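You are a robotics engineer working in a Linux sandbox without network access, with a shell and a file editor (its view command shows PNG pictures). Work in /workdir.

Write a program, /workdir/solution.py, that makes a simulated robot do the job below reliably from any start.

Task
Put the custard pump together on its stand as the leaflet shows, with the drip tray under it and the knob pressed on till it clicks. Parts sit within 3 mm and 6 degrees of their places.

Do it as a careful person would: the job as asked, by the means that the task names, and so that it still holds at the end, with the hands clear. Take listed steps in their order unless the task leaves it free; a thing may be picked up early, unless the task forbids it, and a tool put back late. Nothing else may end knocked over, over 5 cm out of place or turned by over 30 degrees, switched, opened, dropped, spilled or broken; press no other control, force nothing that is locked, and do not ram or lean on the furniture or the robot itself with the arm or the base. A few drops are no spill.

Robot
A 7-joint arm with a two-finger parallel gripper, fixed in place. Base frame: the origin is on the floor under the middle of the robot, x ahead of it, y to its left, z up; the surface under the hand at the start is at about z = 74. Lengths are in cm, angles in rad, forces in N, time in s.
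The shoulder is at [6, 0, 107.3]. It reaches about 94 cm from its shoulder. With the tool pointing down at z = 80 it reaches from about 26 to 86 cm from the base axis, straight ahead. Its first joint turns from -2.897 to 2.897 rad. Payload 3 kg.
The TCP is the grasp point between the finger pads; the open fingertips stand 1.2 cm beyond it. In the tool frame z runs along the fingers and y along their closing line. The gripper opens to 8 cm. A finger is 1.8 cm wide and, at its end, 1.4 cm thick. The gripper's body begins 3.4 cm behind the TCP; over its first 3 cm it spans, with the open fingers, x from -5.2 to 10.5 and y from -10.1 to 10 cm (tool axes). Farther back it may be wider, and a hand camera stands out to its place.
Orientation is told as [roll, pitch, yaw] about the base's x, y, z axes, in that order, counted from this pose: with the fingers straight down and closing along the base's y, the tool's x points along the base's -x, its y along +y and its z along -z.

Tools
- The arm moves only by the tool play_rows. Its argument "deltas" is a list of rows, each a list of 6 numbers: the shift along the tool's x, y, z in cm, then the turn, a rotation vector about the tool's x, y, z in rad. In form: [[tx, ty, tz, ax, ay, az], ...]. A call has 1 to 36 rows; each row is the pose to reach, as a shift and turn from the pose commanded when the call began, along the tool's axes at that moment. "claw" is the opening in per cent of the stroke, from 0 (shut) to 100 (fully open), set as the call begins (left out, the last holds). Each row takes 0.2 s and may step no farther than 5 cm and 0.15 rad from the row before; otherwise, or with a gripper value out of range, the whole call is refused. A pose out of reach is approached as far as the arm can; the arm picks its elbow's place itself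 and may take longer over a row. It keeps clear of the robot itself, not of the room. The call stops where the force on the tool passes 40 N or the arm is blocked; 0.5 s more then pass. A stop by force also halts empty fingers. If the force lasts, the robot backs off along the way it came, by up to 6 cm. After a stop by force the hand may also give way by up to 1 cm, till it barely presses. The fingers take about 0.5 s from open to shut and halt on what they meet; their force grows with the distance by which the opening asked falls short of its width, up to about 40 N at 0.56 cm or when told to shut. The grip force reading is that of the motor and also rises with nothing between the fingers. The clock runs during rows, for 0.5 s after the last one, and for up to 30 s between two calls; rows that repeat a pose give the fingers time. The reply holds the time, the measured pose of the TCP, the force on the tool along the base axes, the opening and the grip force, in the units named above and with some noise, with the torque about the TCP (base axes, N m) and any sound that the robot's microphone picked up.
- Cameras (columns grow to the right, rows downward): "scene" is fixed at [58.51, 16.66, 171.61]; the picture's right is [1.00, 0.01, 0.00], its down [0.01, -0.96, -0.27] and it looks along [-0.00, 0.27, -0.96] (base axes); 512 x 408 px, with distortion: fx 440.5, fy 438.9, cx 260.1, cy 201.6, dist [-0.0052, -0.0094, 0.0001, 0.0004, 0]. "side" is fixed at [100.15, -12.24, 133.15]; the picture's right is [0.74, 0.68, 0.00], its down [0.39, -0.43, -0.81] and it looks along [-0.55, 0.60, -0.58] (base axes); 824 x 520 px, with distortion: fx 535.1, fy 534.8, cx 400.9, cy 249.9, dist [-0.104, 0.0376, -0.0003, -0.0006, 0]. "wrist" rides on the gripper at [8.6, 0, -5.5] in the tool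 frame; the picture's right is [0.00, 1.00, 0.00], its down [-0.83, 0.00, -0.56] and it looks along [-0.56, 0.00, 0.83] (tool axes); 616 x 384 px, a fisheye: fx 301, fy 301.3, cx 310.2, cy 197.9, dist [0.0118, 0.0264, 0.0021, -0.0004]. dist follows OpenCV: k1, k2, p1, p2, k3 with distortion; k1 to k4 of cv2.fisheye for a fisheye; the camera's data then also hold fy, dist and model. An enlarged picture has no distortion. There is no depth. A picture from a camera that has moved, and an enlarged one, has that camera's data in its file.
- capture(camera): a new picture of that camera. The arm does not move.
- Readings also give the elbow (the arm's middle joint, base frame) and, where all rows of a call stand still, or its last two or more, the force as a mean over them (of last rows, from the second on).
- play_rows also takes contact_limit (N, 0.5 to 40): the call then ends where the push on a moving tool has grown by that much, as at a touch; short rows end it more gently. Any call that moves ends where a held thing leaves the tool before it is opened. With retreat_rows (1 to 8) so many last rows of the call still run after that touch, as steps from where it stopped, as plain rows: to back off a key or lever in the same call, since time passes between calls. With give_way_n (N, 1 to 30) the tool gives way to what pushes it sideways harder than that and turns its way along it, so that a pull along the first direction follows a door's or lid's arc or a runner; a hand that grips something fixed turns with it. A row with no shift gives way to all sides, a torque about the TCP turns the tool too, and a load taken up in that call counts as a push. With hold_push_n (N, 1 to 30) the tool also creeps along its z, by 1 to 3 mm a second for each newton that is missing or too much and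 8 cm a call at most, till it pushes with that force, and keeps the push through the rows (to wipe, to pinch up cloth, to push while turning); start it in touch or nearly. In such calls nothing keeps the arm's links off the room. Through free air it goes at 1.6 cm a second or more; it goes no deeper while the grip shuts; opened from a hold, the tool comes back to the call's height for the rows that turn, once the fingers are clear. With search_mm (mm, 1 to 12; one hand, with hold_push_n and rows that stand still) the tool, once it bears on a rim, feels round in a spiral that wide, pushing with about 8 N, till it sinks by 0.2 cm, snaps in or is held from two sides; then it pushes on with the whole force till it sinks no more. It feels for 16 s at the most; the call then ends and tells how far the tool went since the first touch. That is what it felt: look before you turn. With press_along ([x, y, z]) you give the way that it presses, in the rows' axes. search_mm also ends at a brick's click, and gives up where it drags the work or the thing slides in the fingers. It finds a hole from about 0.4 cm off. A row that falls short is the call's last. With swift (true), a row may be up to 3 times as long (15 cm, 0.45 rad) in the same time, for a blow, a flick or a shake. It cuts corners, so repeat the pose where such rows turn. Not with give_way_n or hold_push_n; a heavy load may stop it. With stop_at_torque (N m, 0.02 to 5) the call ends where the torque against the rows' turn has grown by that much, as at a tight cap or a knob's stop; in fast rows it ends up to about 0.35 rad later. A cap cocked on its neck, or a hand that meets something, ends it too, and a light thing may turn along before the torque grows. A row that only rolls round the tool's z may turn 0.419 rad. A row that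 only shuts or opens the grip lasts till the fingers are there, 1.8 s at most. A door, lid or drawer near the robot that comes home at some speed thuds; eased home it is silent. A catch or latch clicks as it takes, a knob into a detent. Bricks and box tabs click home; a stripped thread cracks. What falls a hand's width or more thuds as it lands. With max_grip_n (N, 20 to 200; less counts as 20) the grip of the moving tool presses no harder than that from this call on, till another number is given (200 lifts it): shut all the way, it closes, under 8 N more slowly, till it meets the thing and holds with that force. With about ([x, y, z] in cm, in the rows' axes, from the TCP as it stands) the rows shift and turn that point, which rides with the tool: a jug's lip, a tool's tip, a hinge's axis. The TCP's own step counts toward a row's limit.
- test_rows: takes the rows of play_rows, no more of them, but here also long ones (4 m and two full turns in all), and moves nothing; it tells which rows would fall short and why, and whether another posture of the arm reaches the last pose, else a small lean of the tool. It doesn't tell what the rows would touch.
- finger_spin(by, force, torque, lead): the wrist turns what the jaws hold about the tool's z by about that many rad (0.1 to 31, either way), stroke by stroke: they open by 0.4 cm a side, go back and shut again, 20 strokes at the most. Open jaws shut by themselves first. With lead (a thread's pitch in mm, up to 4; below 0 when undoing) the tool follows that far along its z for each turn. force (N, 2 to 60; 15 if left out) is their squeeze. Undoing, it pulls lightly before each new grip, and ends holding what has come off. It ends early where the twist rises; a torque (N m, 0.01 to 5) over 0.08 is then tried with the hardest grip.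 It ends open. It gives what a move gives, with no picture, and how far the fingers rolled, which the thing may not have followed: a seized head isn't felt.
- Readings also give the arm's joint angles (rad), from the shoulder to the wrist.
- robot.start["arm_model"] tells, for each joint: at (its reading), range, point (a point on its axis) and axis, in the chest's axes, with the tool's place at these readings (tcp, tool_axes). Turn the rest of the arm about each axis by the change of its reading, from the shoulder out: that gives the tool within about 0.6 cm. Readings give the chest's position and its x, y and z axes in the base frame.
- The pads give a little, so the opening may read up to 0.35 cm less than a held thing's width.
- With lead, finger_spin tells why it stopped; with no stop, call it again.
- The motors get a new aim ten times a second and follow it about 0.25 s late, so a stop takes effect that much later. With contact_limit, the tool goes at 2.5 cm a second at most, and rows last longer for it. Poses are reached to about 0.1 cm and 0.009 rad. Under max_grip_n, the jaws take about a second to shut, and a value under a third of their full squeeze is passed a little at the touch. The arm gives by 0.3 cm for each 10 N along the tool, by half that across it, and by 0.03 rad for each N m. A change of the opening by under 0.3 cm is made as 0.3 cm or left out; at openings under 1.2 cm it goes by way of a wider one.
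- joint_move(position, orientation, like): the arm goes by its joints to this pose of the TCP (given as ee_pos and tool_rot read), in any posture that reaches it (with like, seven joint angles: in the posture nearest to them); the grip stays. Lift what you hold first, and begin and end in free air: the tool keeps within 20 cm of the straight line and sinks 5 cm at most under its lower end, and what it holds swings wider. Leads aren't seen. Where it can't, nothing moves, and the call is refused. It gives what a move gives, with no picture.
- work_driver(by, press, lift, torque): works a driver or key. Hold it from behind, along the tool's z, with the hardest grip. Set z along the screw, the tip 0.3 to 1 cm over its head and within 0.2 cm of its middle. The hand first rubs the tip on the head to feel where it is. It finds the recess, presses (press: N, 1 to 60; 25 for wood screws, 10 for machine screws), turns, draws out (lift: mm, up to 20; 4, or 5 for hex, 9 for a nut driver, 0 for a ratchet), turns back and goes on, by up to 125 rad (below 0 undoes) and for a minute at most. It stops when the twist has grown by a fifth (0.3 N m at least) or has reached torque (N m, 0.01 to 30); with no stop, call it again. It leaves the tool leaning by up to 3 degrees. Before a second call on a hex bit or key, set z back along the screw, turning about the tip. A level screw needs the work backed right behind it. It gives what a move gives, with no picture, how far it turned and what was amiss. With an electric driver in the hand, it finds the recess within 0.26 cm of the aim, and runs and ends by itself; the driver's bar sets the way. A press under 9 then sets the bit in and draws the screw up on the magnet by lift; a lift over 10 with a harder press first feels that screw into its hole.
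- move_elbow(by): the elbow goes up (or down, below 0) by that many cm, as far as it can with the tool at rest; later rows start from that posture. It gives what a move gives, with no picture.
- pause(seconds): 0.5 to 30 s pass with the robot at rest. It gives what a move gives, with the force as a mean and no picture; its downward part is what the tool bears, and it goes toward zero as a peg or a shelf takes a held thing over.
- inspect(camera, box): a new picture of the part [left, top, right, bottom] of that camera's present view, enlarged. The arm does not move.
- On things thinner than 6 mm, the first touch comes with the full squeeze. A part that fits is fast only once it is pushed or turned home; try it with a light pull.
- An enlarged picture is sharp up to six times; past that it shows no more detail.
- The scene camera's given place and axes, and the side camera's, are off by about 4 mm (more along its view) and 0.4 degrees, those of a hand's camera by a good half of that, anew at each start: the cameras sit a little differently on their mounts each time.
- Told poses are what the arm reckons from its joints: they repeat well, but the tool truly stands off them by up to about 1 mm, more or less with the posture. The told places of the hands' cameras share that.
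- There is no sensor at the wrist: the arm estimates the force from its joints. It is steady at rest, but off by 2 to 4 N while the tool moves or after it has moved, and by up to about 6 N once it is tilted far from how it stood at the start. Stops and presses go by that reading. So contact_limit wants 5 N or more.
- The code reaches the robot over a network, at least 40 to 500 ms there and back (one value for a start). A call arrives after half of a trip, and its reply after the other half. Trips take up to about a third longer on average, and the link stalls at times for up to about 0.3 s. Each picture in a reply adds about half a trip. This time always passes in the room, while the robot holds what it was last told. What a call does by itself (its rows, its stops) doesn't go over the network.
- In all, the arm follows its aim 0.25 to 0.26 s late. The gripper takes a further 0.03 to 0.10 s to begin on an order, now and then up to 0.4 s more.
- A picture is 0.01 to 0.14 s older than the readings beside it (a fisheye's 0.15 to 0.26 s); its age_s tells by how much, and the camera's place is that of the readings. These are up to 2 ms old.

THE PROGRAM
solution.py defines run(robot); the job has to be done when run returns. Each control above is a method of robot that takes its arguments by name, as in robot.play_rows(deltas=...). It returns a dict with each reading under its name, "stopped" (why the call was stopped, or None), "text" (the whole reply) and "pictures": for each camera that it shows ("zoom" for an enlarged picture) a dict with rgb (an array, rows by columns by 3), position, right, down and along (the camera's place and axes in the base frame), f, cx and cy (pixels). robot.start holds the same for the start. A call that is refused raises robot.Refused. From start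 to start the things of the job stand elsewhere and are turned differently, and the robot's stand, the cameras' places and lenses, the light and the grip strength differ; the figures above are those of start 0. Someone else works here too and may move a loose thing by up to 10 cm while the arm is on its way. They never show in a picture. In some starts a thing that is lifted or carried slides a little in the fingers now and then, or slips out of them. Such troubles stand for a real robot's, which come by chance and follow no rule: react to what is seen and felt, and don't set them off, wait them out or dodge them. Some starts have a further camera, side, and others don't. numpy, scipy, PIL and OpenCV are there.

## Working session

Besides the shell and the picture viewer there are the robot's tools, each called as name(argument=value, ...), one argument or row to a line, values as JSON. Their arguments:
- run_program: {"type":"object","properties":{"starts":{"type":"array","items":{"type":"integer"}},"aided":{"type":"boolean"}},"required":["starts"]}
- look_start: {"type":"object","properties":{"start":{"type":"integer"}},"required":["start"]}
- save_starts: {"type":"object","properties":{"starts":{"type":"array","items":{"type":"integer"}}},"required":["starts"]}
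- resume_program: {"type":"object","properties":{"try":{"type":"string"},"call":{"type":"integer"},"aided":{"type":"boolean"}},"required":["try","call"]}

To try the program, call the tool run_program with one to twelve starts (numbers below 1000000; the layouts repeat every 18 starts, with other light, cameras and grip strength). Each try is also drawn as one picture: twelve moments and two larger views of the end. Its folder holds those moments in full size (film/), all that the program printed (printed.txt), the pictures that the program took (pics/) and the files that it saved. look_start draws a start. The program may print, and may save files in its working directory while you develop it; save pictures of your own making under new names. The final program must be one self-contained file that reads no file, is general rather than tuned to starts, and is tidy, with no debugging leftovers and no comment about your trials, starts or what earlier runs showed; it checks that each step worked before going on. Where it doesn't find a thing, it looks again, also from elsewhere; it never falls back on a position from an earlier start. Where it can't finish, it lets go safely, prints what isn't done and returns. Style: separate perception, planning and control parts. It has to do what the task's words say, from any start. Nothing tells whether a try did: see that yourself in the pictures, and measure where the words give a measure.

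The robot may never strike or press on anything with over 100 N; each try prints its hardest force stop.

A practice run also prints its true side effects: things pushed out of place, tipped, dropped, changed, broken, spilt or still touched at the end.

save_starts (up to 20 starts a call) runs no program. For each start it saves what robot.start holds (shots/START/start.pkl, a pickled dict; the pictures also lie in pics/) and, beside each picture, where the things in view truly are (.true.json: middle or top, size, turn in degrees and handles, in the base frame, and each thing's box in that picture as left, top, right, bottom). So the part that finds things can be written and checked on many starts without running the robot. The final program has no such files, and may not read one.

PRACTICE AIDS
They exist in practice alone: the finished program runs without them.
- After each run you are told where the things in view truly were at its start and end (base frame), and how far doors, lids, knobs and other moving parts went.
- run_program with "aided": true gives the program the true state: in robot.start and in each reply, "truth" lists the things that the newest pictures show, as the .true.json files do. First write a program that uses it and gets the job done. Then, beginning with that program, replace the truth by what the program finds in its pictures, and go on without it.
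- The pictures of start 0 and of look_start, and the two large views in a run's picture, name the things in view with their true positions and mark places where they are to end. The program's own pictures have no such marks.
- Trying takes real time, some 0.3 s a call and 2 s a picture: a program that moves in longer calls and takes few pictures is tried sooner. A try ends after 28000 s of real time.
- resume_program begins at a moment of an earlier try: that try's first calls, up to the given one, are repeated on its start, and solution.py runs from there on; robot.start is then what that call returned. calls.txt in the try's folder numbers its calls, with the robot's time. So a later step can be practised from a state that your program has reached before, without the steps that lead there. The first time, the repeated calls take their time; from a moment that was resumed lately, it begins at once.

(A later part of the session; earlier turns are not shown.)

```bash
cd /workdir && cat src/k_plan.py
```

```text
# ======================================================================================
# Planning: clearances, routes, grasps and ways into the seats
# ======================================================================================

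AMPLE = 2.5
HOVER = 4.0
SHORT = 0.25
LOOK_HEIGHT = 7.0
AWKWARD = 18.0
STEEPEST = 1.3
TILTS = np.radians([0, 10, -10, 18, -18, 26, -26, 34, -34, 42, -42, 48, -48])
TRAY_WAYS = [[(0, -7.6, HOVER), (0, -7.6, 0.03), (0, 0.08, 0.03)]] + [
    [(x, y, height + HOVER), (x, y, height), (0, -0.7, height), (0, -0.7, 0.03), (0, 0.08, 0.03)]
    for x, y, height in ((0, -7.2, 1.6), (0, -7.2, 3.0), (7, -0.7, 1.2), (-7, -0.7, 1.2), (7, -0.7, 3.0), (-7, -0.7, 3.0))]


@dataclass
class Choice:
    """Tool poses to pass through and how awkward they are; for a grasp, also the load that it gives."""

    cost: float
    tools: np.ndarray = None
    load: Load = None


def planned(choice, message):
    """The tool poses of a choice; a trouble if there was no way."""
    if choice.tools is None:
        raise Trouble(message, weight=2)
    return choice.tools


def gaps(balls, solids, level):
    """For the table and each solid, and for each pose, the least gap that the balls leave."""
    centres, radii = balls[..., :3], balls[..., 3]
    least = [(centres[..., 2] - radii).min(axis=1) - level]
    for shape, place in solids:
        middle, half = bounds(shape)
        local = carry(inverse(place), centres)
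        near = np.all(np.abs(local - middle) < half + (radii + AMPLE)[..., None], axis=-1)
        room = np.full(radii.shape, AMPLE)
        room[near] = shape.distance(local[near]) - radii[near]
        least.append(room.min(axis=1))
    return np.minimum(least, AMPLE)


def robot_gaps(table, tools, opening, load=None):
    hand = hand_balls(round(opening, 1))
    balls = [placed(hand if load is None else np.vstack([hand, load.balls()]), tools),
             Posture(tools).balls() + [0, 0, 0, 1.0]]
    return gaps(np.concatenate(balls, axis=1), table.obstacles(), table.level)


def strain(tools):
    """How hard each pose is on the arm; infinite where it cannot be taken."""
    posture = Posture(tools)
    roll, bend, twist = posture.joints[:, 4:].T
    tilt = np.arccos(np.clip(-tools[:, 2, 2], -1, 1))
    excess = np.array([(2.5 - posture.spare) / 2.2, (posture.spare - 43) / 4, (np.abs(roll) - 0.95) / 0.3,
                       (-0.3 - bend) / 0.2, (np.abs(twist - TWIST_MIDDLE) - TWIST_SPAN) / 0.2 + 1,
                       (tilt - 0.8) / (STEEPEST - 0.8)]).clip(0)
    cost = 2 * roll ** 2 + 0.1 * twist ** 2 + 7 * np.sum(excess ** 2, axis=0)
    return np.where(excess.max(axis=0) < 1, cost, np.inf)


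def easiest(table, options, opening, load=None):
    """The least awkward of several options, each a series of tool poses; the last poses are checked first."""
    options = np.array(options)
    costs = strain(options.reshape(-1, 4, 4)).reshape(options.shape[:2]).max(axis=1)
    room = np.full((len(table.obstacles()) + 1, len(options)), AMPLE)
    for step in reversed(range(options.shape[1])):
        possible = np.isfinite(costs)
        if not possible.any():
            return Choice(np.inf)
        room[:, possible] = np.minimum(room[:, possible], robot_gaps(table, options[possible, step], opening, load))
        costs[room.min(axis=0) < 0] = np.inf
    costs += np.sum(np.maximum(1.8 - room, 0) ** 2, axis=0)
    return Choice(costs.min(), options[costs.argmin()] if np.isfinite(costs.min()) else None)


def within_reach(tools, spare=0.8):
    """The poses, drawn toward the robot as far as needed."""
    tools = np.array(tools)
    for _ in range(4):
        lacking = np.maximum(spare - Posture(tools).spare, 0)[:, None]
        tools[:, :3, 3] -= lacking * unit((tools[:, :3, 3] - SHOULDER) * [1, 1, 0])
    return tools


def to_polar(tool):
    """Azimuth, radius, height, two angles of lean and the wrist's twist."""
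    offset = tool[:3, 3] - SHOULDER
    local = turn(-heading(offset) * UP) @ tool[:3, :3]
    swing = turn_onto(-UP, local[:, 2])
    twist, joint = -heading(-(swing.T @ local)[:, 0]), Posture(tool[None]).joints[0, 6]
    return np.r_[heading(offset), np.hypot(*offset[:2]), tool[2, 3], turn_vector(swing)[:2],
                 joint + wrap(twist - joint)]


def from_polar(values):
    azimuth, radius, height, lean_x, lean_y, twist = values
    spin = turn(azimuth * UP)
    return pose(SHOULDER * [1, 1, 0] + spin @ [radius, 0, height],
                spin @ turn([lean_x, lean_y, 0]) @ tool_rotation(-twist))


def route(table, start, goal, opening, load=None):
    """Three legs of tool poses from start to goal: up as far as needed, round the robot's axis, and down."""
    first, last = to_polar(start), to_polar(goal)
    spare = min(0.8, *Posture(np.array([start, goal])).spare)
    best = Choice(np.inf)
    for detour, rise, pull in sorted((rise + pull, rise, pull) for rise in np.arange(0, 33, 2.5) for pull in (0, 8, 18)):
        if 0.4 * detour >= best.cost:
            break
        high = [np.r_[end[0], max(end[1] - pull, min(end[1], 38)), max(first[2], last[2]) + rise, end[3:]]
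                for end in (first, last)]
        knots = np.array([first, *high, last])
        counts = np.int32(np.linalg.norm(np.diff(knots, axis=0) * [70, 1, 1, 14, 14, 14], axis=1) / 1.8) + 1
        tools = within_reach([start] + [from_polar(near + share * (far - near))
                                        for near, far, count in zip(knots, knots[1:], counts)
                                        for share in np.arange(1, count + 1) / count], spare)
        room = robot_gaps(table, tools, opening, load)
        cost = 0.4 * detour + np.sum((AMPLE - room[1:]) ** 2)
        if np.all(room >= np.minimum(room[:, :1], 0) - 0.05) and cost < best.cost:
            best = Choice(cost, np.split(tools[1:], np.cumsum(counts)[:2]))
    if best.tools is None:
        raise Trouble("there is no clear route for the arm")
    return best.tools


def parking_poses(table, eye):
    """High poses beside the work from which the arm hides little of it from an eye, best first."""
    centre = table.centre()
    points = np.array([centre + (x, y, 0) for x in range(-36, 37, 6) for y in range(-36, 37, 6)
                       if np.hypot(x, y) < 37 and 40 < np.linalg.norm((centre + (x, y, 0) - SHOULDER)[:2]) < 88])
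    azimuths = np.clip(heading(centre - SHOULDER) + np.array([-1.0, -0.7, -0.35, 0, 0.35, 0.7, 1.0]), -1.7, 1.7)
    tools = np.array([from_polar([azimuth, radius, table.level + 32, 0, 0, 0]) for azimuth in azimuths for radius in (32, 42)])
    balls, rays = Posture(tools).balls(), unit(points - eye)
    offsets = balls[:, :, None, :3] - eye
    hides = np.linalg.norm(offsets - dot(offsets, rays) * rays, axis=-1) < balls[:, :, 3:] + 6
    costs = hides.any(axis=1).mean(axis=1) + 0.001 * np.linalg.norm(tools[:, :3, 3] - centre, axis=1)
    first = tools[costs.argmin()]
    return first, tools[np.argmin(costs + (np.linalg.norm(tools[:, :3, 3] - first[:3, 3], axis=1) < 25))]


def lookouts(table):
    """Poses from which the hand camera looks down on the table, part by part."""
    azimuth = heading(table.centre() - SHOULDER)
    return [from_polar([azimuth + aside, 48, table.level + 32, 0, 0, 0]) for aside in (0, 0.4, -0.4)]


def calibration_poses(table, kind):
    """Poses that show a thing to the hand camera from all round and in several parts of its picture."""
    over = table.places[kind][:3, 3] + (LOOK_HEIGHT + 4) * UP
    azimuth = heading(over - SHOULDER)
    views = ((1.2, 0, 0), (0, 0, 0), (0, 0, 10), (0, 0, -10), (0, -0.45, 0), (-1.6, 0, 0), (-3.1, 0, 0))
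    return [easiest(table, [[pose(over + lift * UP, tool_rotation(azimuth - twist, tilt)) @ pose((0, aside, 0))]
                            for lift in (0, 3, 6, 10)], STROKE) for twist, tilt, aside in views]


def viewing_poses(table, kind, point, opening, lens_at):
    """Two poses from which the hand camera sees, from different sides, a part that may rest at a point; best first."""
    over = point + max(2 * bounds(kind.shape)[1][2] + 5, 11) * UP
    points = np.array([carry(place, [1.5, 0, 1]) for place in spun(pose(point), 8)])
    solids, choices = Built(*table.solids()), []
    for yaw in heading(point - SHOULDER) + np.arange(-1.6, 3.3, 0.4):
        tools = within_reach([pose(over + lift * UP, tool_rotation(yaw)) for lift in (0, 4, 8, 13)])
        choice = easiest(table, tools[:, None], opening)
        if np.isfinite(choice.cost):
            lens = lens_at(choice.tools[0])
            unseen = hidden(points, lens.eye, solids, 25.0) | ~lens.shows(lens.project(points), 30)
            choices.append((choice.cost + 30 * unseen.mean(), unit(lens.eye - point), choice.tools[0]))
    pairs = [(first[0] + second[0] + 25 * first[1] @ second[1], first[2], second[2])
             for first, second in itertools.combinations(sorted(choices, key=lambda choice: choice[0]), 2)]
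    return min(pairs, key=lambda pair: pair[0])[1:] if pairs else ()


def tip_reach(tilt):
    """How far below the pads' pivot the fingers end when the tool is tilted."""
    return (FINGERTIP - PAD_PIVOT) * np.cos(tilt) + FINGER_HALF_WIDTH * abs(np.sin(tilt))


def grip_of(hold, tilt, flip):
    """The tool's pose in an upright part's axes. The fingers reach no deeper for a tilt."""
    rotation = tool_rotation(np.pi / 2 * hold.crosswise + flip, tilt)
    return pose(hold.point + (tip_reach(tilt) - FINGERTIP) * UP, rotation) @ pose(-PAD_PIVOT * UP)


def alike(kind, place):
    """The poses in which a part would fill the same room."""
    return [place] if kind is TRAY else spun(place, 24)


def along(tool, offsets, spacing=2.0):
    """The tool shifted through a series of offsets, with poses in between."""
    offsets = np.array(offsets, float)
    points = [offsets[0]] + [near + share * (far - near) for near, far in zip(offsets, offsets[1:])
                             for share in np.linspace(0, 1, int(np.linalg.norm(far - near) / spacing) + 2)[1:]]
    return np.array([shifted(tool, point) for point in points])


def way_in(table, load):
    """How to bring a held part into its seat: the tool's poses from the hover to the release."""
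    kind, seat = load.kind, table.seat(load.kind)
    if load.hold.squeeze_to or (kind is TRAY and load.hold.point != TRAY.hold.point):
        return Choice(np.inf)
    if kind is not TRAY:
        offsets = np.outer([kind.seat.travel + HOVER, kind.seat.drop], UP)
        return easiest(table, [along(goal @ inverse(load.place), offsets, 2.5) for goal in alike(kind, seat)],
                       load.hold.opening)
    tool, best = seat @ inverse(load.place), Choice(np.inf)
    for rank, way in enumerate(TRAY_WAYS):
        offsets = np.array(way) @ seat[:3, :3].T
        tools = along(tool, offsets)
        around = table.without(STAND)
        cost = 5 * (rank > 0) + rank / 2 + easiest(table, [tools], load.hold.opening).cost + easiest(around, [tools], 0.0, load).cost
        if cost < best.cost:
            best = Choice(cost, np.array([shifted(tool, offset) for offset in offsets]))
    return best


def way_out(table, load, tool, on_pump):
    """How to take a part that has just been gripped clear of what it rests on."""
    if not on_pump or load.kind is not TRAY:
        return within_reach([shifted(tool, (3.5 + on_pump * load.kind.seat.travel) * UP)], 0.3)
    seat = table.seat(TRAY)
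    out = carry(inverse(seat), (tool @ load.place)[:3, 3])[1] - TRAY_WAYS[0][0][1]
    return along(tool, [1.5 * UP, 1.5 * UP - out * seat[:3, 1]])


def way_onto(table, kind, opening):
    """How to bring the fingertips down on top of a part in its seat."""
    top = carry(table.seat(kind), kind.shape.height * UP)
    for tilt in TILTS:
        tips = pose((0.05 + FINGER_HALF_WIDTH * abs(np.sin(tilt))) * UP, tool_rotation(0, tilt)) @ pose(-FINGERTIP * UP)
        options = [along(spot @ tips, np.outer([kind.seat.travel + HOVER, 0], UP)) for spot in spun(pose(top), 24)]
        choice = easiest(table.without(kind).without(table.base_of(kind)), options, opening)
        if choice.cost < AWKWARD:
            return choice
    return Choice(np.inf)


def sighting_pose(table, load, opening, hover, lens_at, points):
    """A pose near the hover from which the hand camera sees the points past the held part."""
    back = -unit(hover[:3, 0] * [1, 1, 0])
    best = Choice(np.inf, hover)
    shifts = [away * back + aside * np.cross(UP, back) + lift * UP for away, aside, lift in
              itertools.product((0, 2, 4, 6, 8, 11, 15), (0, 5, -5, 10, -10, 15, -15), (0, 2.5, 5, 9, 13))]
    for shift in sorted(shifts, key=np.linalg.norm):
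        tool, cost = shifted(hover, shift), 0.3 * np.linalg.norm(shift)
        if cost >= best.cost:
            break
        lens = lens_at(tool)
        screens = Built((load.kind.shape, tool @ load.place), *finger_screens(opening, tool))
        cost += 30 * np.mean(hidden(points, lens.eye, screens, 25.0) | ~lens.shows(lens.project(points), 8))
        cost += 20 * max(0.65 - unit(lens.eye - points.mean(axis=0))[2], 0)
        if cost < best.cost and np.isfinite(easiest(table, [[tool]], opening, load).cost):
            best = Choice(cost, tool)
    return best.tools


def way_down(table, load, spot):
    """How to put a held part on the table at a spot; the last bit of the way is left to be felt."""
    if abs(np.pi - lean(load.place) - lean(spot)) > STEEPEST:
        return Choice(np.inf)
    tools = [goal @ inverse(squared(load.place, np.array([0, 1, 0])) if lean(spot) > 0.1 else load.place)
             for goal in alike(load.kind, spot)]
    options = [along(tool, np.outer([HOVER, SHORT], UP)) for tool in tools if tool[2, 2] < 0 and abs(tool[2, 1]) < 0.6]
    return easiest(table, options, load.hold.opening) if options else Choice(np.inf)


def approach(tool, backward):
    return along(tool, np.outer([LOOK_HEIGHT, 0], backward), 2.5)


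def usual_grips(kind, place):
    """For each way to take a part from its top: the price, the load, and the options from the look at it down."""
    standing = is_upright(place)
    for hold, tilt in ((hold, tilt) for hold in (kind.hold, *kind.other_holds) for tilt in ([0] if hold.snug else TILTS)):
        price = (14 * tilt ** 2 + 3 * abs(tilt) if standing else 3 * tilt ** 2 + 3) + 4 * (hold is not kind.hold)
        for flip in (0, np.pi) if any(hold.point[:2]) else (0,):
            grip = grip_of(hold, tilt, flip)
            tools = [spot @ grip for spot in alike(kind, place)]
            yield price, Load(kind, hold, inverse(grip)), [approach(tool, UP if standing else -tool[:3, 2]) for tool in tools]


def fallen_grips(kind, place, level):
    """The same for a part that lies or stands on its head; the fingers close along the table."""
    for tilt, hold, end, side, depth in itertools.product(TILTS, kind.rest.holds, ends(kind, place), (0, np.pi), (1.0, 0.6)):
        yaw = heading(end[:, 2])
        point = carry(squared(end, turn(yaw * UP)[:, 1]), hold.point)
        bite = min(depth + 0.2 * abs(np.sin(tilt)), point[2] - level - 0.22)
        if bite < 0.27 or (depth < 1 and bite < depth):
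            continue
        rotation = tool_rotation(yaw + side + np.pi / 2 * hold.crosswise, tilt)
        tool = pose(point + (tip_reach(tilt) - bite) * UP, rotation) @ pose(-PAD_PIVOT * UP)
        load = Load(kind, hold, inverse(tool) @ end)
        tools = [spot @ inverse(load.place) for spot in spun(end, 12 if lean(end) > np.pi - 0.2 else 1)]
        yield (3 * tilt ** 2 + 6 * max(1 - bite, 0) + 2 * hold.crosswise, load,
               [approach(tool, -tool[:3, 2]) for tool in tools])


def grips(table, kind):
    place = table.places[kind]
    yield from usual_grips(kind, place)
    if not is_upright(place):
        yield from fallen_grips(kind, place, table.level)


def way_to_grip(table, load, options):
    """The easiest of the options; where room is short, with the fingers opened less."""
    for price, hold in ((0, load.hold), (2, load.hold.tight())):
        if (choice := easiest(table, options, hold.opening)).tools is not None:
            return Choice(price + choice.cost, choice.tools, replace(load, hold=hold))
    return Choice(np.inf)


def possible_loads(table, kind):
    """The ways of holding a loose part that the hand can get to."""
    return filter(None, (way_to_grip(table, load, options).load for _, load, options in grips(table, kind)))


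def grasp(table, kind, onward):
    """The best grasp of a loose part; `onward` prices what follows with that load."""
    best, rest = Choice(np.inf), table.without(kind)
    for price, load, options in grips(table, kind):
        if price < best.cost and price + (taking := way_to_grip(table, load, options)).cost < best.cost:
            cost = price + taking.cost + onward(rest, taking.load).cost
            if cost < best.cost:
                best = replace(taking, cost=cost)
    return best


def free_points(table, kind, radius):
    """Points among the things on the table with a radius free round them, nearest and roomiest first."""
    solids = table.without(kind).solids()
    low, high = table.ground.min(axis=0), table.ground.max(axis=0)
    points = np.array([(x, y, table.level) for x in np.arange(low[0], high[0], 2.0) for y in np.arange(low[1], high[1], 2.0)
                       if cv2.pointPolygonTest(table.ground, (float(x), float(y)), True) > 0.4 * radius + 0.5])
    room = np.min([shape.distance(carry(inverse(place), points + 0.7 * UP)) for shape, place in solids], axis=0)
    reach = np.linalg.norm((points - SHOULDER)[:, :2], axis=1)
    cost = (0.1 * np.linalg.norm(points - table.places[kind][:3, 3], axis=1) + np.maximum(radius + 7 - room, 0)
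            + 0.5 * np.maximum(np.abs(reach - 60) - 12, 0))
    chosen = []
    for index in np.argsort(cost):
        if room[index] > radius + 1.5 and all(np.linalg.norm(points[index] - point) > 4.2 for point in chosen):
            chosen.append(points[index])
    return chosen[:16]


def standing_spots(table, kind):
    middle, half = bounds(kind.shape)
    yaws = heading(table.seat(kind)[:, 0]) + np.array([0, 0.9, -0.9] if kind is TRAY else [0])
    return [upright(*point, yaw) @ pose(-middle * [1, 1, 0])
            for point in free_points(table, kind, 0.8 * np.linalg.norm(half[:2])) for yaw in yaws]


def leaning_spots(table, kind, leans):
    """Free places for a part with its axis at one of these leans, in degrees."""
    places = [(point, resting(kind, point, np.radians(angle), yaw))
              for point in free_points(table, kind, 0.6 * bounds(kind.shape)[1].max() + 0.5)
              for angle in leans for yaw in np.arange(12) * np.pi / 6]
    spots = [shifted(place, (point - middle_of(kind.shape, place)) * [1, 1, 0]) for point, place in places]
    solids = Built(*table.solids([kind]))
    return [spot for spot in spots if solids.distance(carry(spot, skeleton(kind.shape))).min() > 1.2]


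def lying_spots(table, kind):
    return leaning_spots(table, kind, [angle for angle in kind.rest.leans if 0 < angle < 120][:1])


def first_spot(table, kind, loads, spots, limit=AWKWARD):
    """The first of the spots on which the part can be put down with one of the loads, or None."""
    rest = table.without(kind)
    return next((spot for spot in spots if any(way_down(rest, load, spot).cost < limit for load in loads)), None)


def way_to_rest(table, load, tool):
    """How to put a held part down where there is room: standing or lying if it can be, else as it hangs."""
    kind, held = load.kind, table.with_place(load.kind, tool @ load.place)
    spot = first_spot(held, kind, [load], standing_spots(held, kind) + lying_spots(held, kind), np.inf)
    if spot is not None:
        return way_down(table, load, spot)
    reach = max(load.balls()[:, 2].max(), FINGERTIP) + SHORT
    return easiest(table, [along(pose(point, tool_rotation(yaw)), np.outer([reach + HOVER, reach], UP))
                           for point in free_points(held, kind, 1.0) for yaw in np.arange(12) * np.pi / 6],
                   load.hold.opening, load)


def fitting_cost(table, kind):
    return grasp(table.at_step(kind), kind, way_in).cost


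def graspable(table, kind):
    return any(possible_loads(table, kind))


def hinders(table, other, kind, limit):
    """Whether a part would be easier to fit, or could be taken at all, without another."""
    cleared = table.without(other)
    return fitting_cost(cleared, kind) < limit or graspable(cleared, kind) > graspable(table, kind)


def set_aside(table, moved, for_kind, limit=AWKWARD):
    """A spot on which one part stands so that it and another (or the same) are easy to take, or None."""
    loads = list(possible_loads(table, moved))

    def serves(spot):
        afters = (table.with_place(moved, spot @ upright(miss, miss, 0, 0.1 * miss)) for miss in (0.35, -0.35))
        return first_spot(table, moved, loads, [spot]) is not None and all(
            fitting_cost(after, moved) < limit and (moved is for_kind or graspable(after, for_kind)) for after in afters)

    return next(filter(serves, standing_spots(table, moved)), None)


def lay_better(table, kind):
    """A spot for a fallen part that cannot be stood up in one go, or None.

    It is let go where it rights itself, or toppled if it is on its head, or laid down so that it can be fitted from there.
    """
    loads = list(possible_loads(table, kind))
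    if not loads:
        return None
    if lean(table.places[kind]) > 2.2:
        return first_spot(table, kind, loads, leaning_spots(table, kind, (95, 115)))
    spot = first_spot(table, kind, loads, leaning_spots(table, kind, [kind.rest.rights])) if kind.rest.rights else None
    if spot is not None or fitting_cost(table, kind) < AWKWARD + 6 or not (spots := lying_spots(table, kind)):
        return spot
    then = table.at_step(kind).without(kind)
    endings = sorted(((price + way_in(then, load).cost, load) for price, load, _ in fallen_grips(kind, spots[0], table.level)),
                     key=lambda ending: ending[0])[:10]

    def fits_from(spot):
        takes = ((price, load, spot @ inverse(load.place)) for price, load in endings if price < AWKWARD)
        return any(price + easiest(then.with_place(kind, spot), [approach(tool, -tool[:3, 2])], load.hold.opening).cost
                   < AWKWARD + 3 for price, load, tool in takes)

    return first_spot(table, kind, loads, filter(fits_from, spots))


def preparation(table, kind, limit):
    """The part and spot of a move that should come first if fitting this part is more awkward than a limit, or None."""
    for later in table.loose():
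        then = table.at_step(later)
        for other in then.loose()[1:]:
            then = then.without(other)
        if later is not kind and not graspable(then, later) and (spot := set_aside(table, later, later)) is not None:
            return later, spot
    if not is_upright(table.places[kind]):
        if (spot := set_aside(table, kind, kind, limit)) is not None or (spot := lay_better(table, kind)) is not None:
            return kind, spot
    cost = fitting_cost(table, kind)
    if cost < limit + 6 * (not is_upright(table.places[kind])):
        return None
    sites = [table.places[kind][:3, 3], table.seat(kind)[:3, 3]]
    parts = sorted(table.loose(), key=lambda other: np.linalg.norm(sites - table.places[other][:3, 3], axis=1).min())
    for bearable in (limit, min(cost - 4, 2 * limit)):
        for moved in parts:
            if bearable >= limit and (moved is kind or hinders(table, moved, kind, bearable)):
                if (spot := set_aside(table, moved, kind, bearable)) is not None:
                    return moved, spot
    return None
```

```bash
cd /workdir && W=170 ./L 032 20 | awk '/^FIT seal ring/{f=1} f{print} /HOME True seal/{exit}' | sed 's/ q3=[-0-9.]*//' | head -75
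```

```text
FIT seal ring (after #93)
PICK seal ring (after #93)
  #94 play_[1] {'claw': 18.12} t162 [53.07, 47.39, 90.24] F[0.0, -1.1, 0.4] w1.41/0 
  #96 play_[6]  t165 [65.35, 17.87, 82.46] F[1.9, 0.2, 0.4] w1.41/0 
   resting seal ring 0.51 moved [0.03 0.1  0.  ] err [-0.    0.04 -0.08] tilt 0.0/0
  #98 play_[5]  t167 [65.38, 17.94, 79.91] F[-0.6, 0.1, 2.6] w1.41/0 
  #99 play_[11] {'contact_limit': 7} t170 [65.3, 17.89, 75.48] F[0.7, -1.5, 0.4] w1.41/0 
  #100 play_[1] {'claw': 0.0} t171 [65.3, 17.89, 75.49] F[0.7, -1.5, 0.4] w0.86/44 
   held seal ring 0.47/0.00 slid [ 0.12 -0.   -0.01] turn [-0.06  0.16 -0.01] err [ 0.04  0.04 -0.06] tilt 0.2/0 nom err [ 0.16  0.07 -0.08] 
  #102 play_[6]  t173 [65.39, 17.91, 78.98] F[-0.3, -0.3, 1.0] w0.86/43 
  #103 play_[15]  t177 [53.77, 46.42, 89.06] F[-0.3, -2.1, 1.0] w0.83/43 
   held seal ring 0.44/0.47 slid [-0.    0.02  0.03] turn [-0.   -0.18 -0.  ] err [-0.02  0.03 -0.12] tilt 0.2/0 nom err [ 0.07  0.1  -0.11] 
   resting nozzle 0.50 moved [0.05 0.01 0.02] err [ 0.03  0.03 -0.09] tilt 0.0/0
  #106 play_[4]  t179 [53.86, 46.47, 89.05] F[-0.2, -1.2, 0.9] w0.83/43 
  #107 play_[5]  t181 [53.84, 46.49, 85.66] F[-1.5, -2.0, 3.0] w0.83/43 
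  #108 play_[7] {'contact_limit': 7} t183 [53.95, 46.27, 85.02] F[-0.2, 0.2, 4.0] w0.86/43 stopped in row 7: CONTACT
  #109 play_[3] {'contact_limit': 7} t184 [54.0, 46.23, 85.02] F[-2.1, 2.3, 7.5] w0.86/43 
  #110 play_[3]  t185 [53.93, 45.96, 85.52] F[1.0, 0.1, 0.6] w0.86/43 
  #111 play_[5] {'contact_limit': 7} t187 [53.92, 46.0, 85.24] F[0.0, 1.1, 2.2] w0.86/43 stopped in row 5: CONTACT
  #112 play_[4] {'contact_limit': 7} t188 [53.99, 46.0, 85.16] F[-1.1, -0.4, 3.2] w0.86/43 stopped in row 4: CONTACT
  #113 play_[3]  t190 [54.13, 46.15, 85.53] F[0.9, -0.2, 0.5] w0.86/43 
  #114 play_[5] {'contact_limit': 7} t191 [54.13, 46.19, 85.11] F[1.1, 0.0, 5.7] w0.86/43 
  #115 play_[4]  t193 [53.93, 46.05, 85.51] F[-0.5, 0.5, 0.7] w0.86/43 
  #116 play_[5] {'contact_limit': 7} t194 [53.95, 46.18, 85.03] F[-0.1, 2.9, 5.5] w0.86/42 
  #117 play_[4]  t196 [54.1, 45.93, 85.54] F[0.5, 1.0, 1.1] w0.86/43 
  #118 play_[5] {'contact_limit': 7} t197 [54.14, 45.95, 85.23] F[-0.8, -0.9, 1.5] w0.86/43 stopped in row 5: CONTACT
  #119 play_[4] {'contact_limit': 7} t199 [54.15, 45.96, 85.22] F[-0.3, -0.1, 2.5] w0.86/42 stopped in row 4: CONTACT
  #120 play_[7]  t201 [54.17, 46.0, 89.24] F[-0.6, -0.1, 2.1] w0.86/44 
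  #121 play_[4]  t202 [53.93, 46.29, 89.18] F[0.0, -0.2, 0.9] w0.86/43 
   held seal ring 0.44/0.47 slid [-0.01 -0.   -0.02] turn [-0.   -0.41 -0.  ] err [ 0.05 -0.01 -0.05] tilt 0.3/1 nom err [ 0.13  0.07 -0.08] 
   resting nozzle 0.50 moved [ 0.   -0.03  0.02] err [ 0.04  0.   -0.08] tilt 0.0/0
  #124 play_[4]  t205 [53.94, 46.29, 89.19] F[0.0, -0.3, 0.9] w0.86/43 
  #125 play_[5]  t206 [53.91, 46.24, 85.79] F[-1.0, -1.4, 2.6] w0.86/42 
  #126 play_[7] {'contact_limit': 7} t208 [54.01, 46.24, 85.0] F[-0.7, -0.7, 6.7] w0.86/43 
  #127 play_[3]  t210 [53.81, 46.13, 85.53] F[1.7, -0.7, 1.8] w0.86/43 
  #128 play_[5] {'contact_limit': 7} t211 [53.88, 46.18, 85.07] F[-0.2, -0.7, 6.6] w0.86/43 
  #129 play_[4]  t213 [54.07, 46.37, 85.5] F[-0.2, -0.4, 1.4] w0.86/43 
  #130 play_[5] {'contact_limit': 7} t214 [54.08, 46.39, 85.08] F[0.2, -2.7, 3.2] w0.86/43 stopped in row 5: CONTACT
  #131 play_[3] {'contact_limit': 7} t216 [54.1, 46.34, 85.04] F[-2.9, -2.2, 8.2] w0.86/43 
  #132 play_[4]  t217 [53.85, 46.34, 85.55] F[-0.1, -1.3, -0.3] w0.86/43 
  #133 play_[5] {'contact_limit': 7} t218 [53.91, 46.3, 85.01] F[-0.7, -0.3, 4.7] w0.86/43 
  #134 play_[4]  t220 [54.11, 46.09, 85.58] F[-0.1, -0.3, -0.6] w0.86/43 
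  #135 play_[5] {'contact_limit': 7} t222 [54.08, 46.18, 85.08] F[0.3, -1.3, 0.6] w0.86/43 stopped in row 5: CONTACT
  #136 play_[3] {'contact_limit': 7} t223 [54.12, 46.14, 85.06] F[0.1, -0.9, 0.8] w0.86/43 stopped in row 3: CONTACT
  #137 play_[7]  t225 [54.11, 46.18, 89.23] F[-0.3, -0.8, 1.4] w0.86/43 
  #138 play_[4]  t227 [53.97, 46.3, 89.21] F[-0.7, -0.7, 0.0] w0.86/43 
   held seal ring 0.37/0.47 slid [-0.    0.01  0.  ] turn [-0.   -0.16 -0.  ] err [-0.02 -0.   -0.15] tilt 0.2/2 nom err [ 0.07  0.08 -0.16] 
   resting nozzle 0.50 moved [-0.01  0.01  0.01] err [ 0.02  0.01 -0.07] tilt 0.0/0
  #141 play_[4]  t230 [53.96, 46.29, 89.2] F[-0.7, -0.7, -0.1] w0.86/43 
  #142 play_[5]  t231 [53.93, 46.28, 85.86] F[-0.9, 0.4, 0.5] w0.86/42 
  #143 play_[7] {'contact_limit': 7} t233 [53.94, 46.27, 85.01] F[-1.0, -0.6, 6.5] w0.86/43 
  #144 play_[3]  t235 [53.85, 46.1, 85.56] F[-0.2, -1.8, 0.8] w0.86/43 
  #145 play_[5] {'contact_limit': 7} t236 [53.9, 46.17, 85.05] F[-0.8, -1.4, 2.4] w0.86/43 stopped in row 5: CONTACT
  #146 play_[3] {'contact_limit': 7} t238 [53.87, 46.17, 85.02] F[1.6, -0.1, 4.0] w0.86/43 
  #147 play_[4]  t239 [54.01, 46.3, 85.58] F[-2.1, -1.0, -0.8] w0.86/43 
  #148 play_[5] {'contact_limit': 7} t241 [54.03, 46.32, 85.01] F[-0.6, -3.0, 3.7] w0.86/43 
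  #149 play_[4]  t242 [53.77, 46.33, 85.5] F[2.1, -2.0, -0.6] w0.86/43 
  #150 play_[5] {'contact_limit': 7} t244 [53.86, 46.32, 85.04] F[-0.4, 0.2, 2.2] w0.86/43 stopped in row 5: CONTACT
  #151 play_[3] {'contact_limit': 7} t245 [53.84, 46.3, 85.01] F[1.2, 0.2, 5.2] w0.86/43 
  #152 play_[4]  t247 [54.02, 46.12, 85.51] F[-1.9, 1.2, 0.7] w0.86/44 
  #153 play_[5] {'contact_limit': 7} t248 [54.02, 46.15, 85.03] F[-1.9, 0.2, 4.3] w0.86/43 
  #154 play_[7]  t250 [53.99, 46.08, 89.24] F[-0.2, -2.2, -1.0] w0.86/43 
Looking again: the seal ring met something on its way in.
FREE_HAND  (after #154)
  #155 play_[11]  t253 [42.86, 34.47, 79.48] F[0.4, -0.1, 2.2] w0.86/43 
  #156 play_[15] {'contact_limit': 7} t257 [42.91, 34.44, 75.52] F[0.1, 0.6, 1.9] w0.86/43 
  #157 play_[1] {'claw': 18.12} t258 [42.91, 34.43, 75.52] F[0.1, 0.4, 1.6] w1.44/0 
  #158 play_[8]  t260 [42.87, 34.43, 82.46] F[1.3, -0.3, -1.1] w1.44/0 
SURVEY seal ring (after #158)
  #159 play_[10]  t263 [42.86, 34.43, 105.93] F[-0.7, -1.0, 0.1] w1.44/0 
  #161 play_[1] {'claw': 100.0} t268 [0.6, 41.61, 105.91] F[-0.1, -0.3, 1.0] w7.97/0 
   resting plunger 0.38 moved [-0.02 -0.    0.  ] err [-0.01 -0.12 -0.08] tilt 0.0/0
   resting plunger 0.04 moved [-0.12 -0.32  0.  ] err [-5.22  1.61 -0.08] tilt 0.0/0
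   strays seal ring 0.43@[41. 35.] true ([41.7, 35.2, 74.4], 0)
   strays seal ring  true ([41.7, 35.2, 74.4], 0)
```

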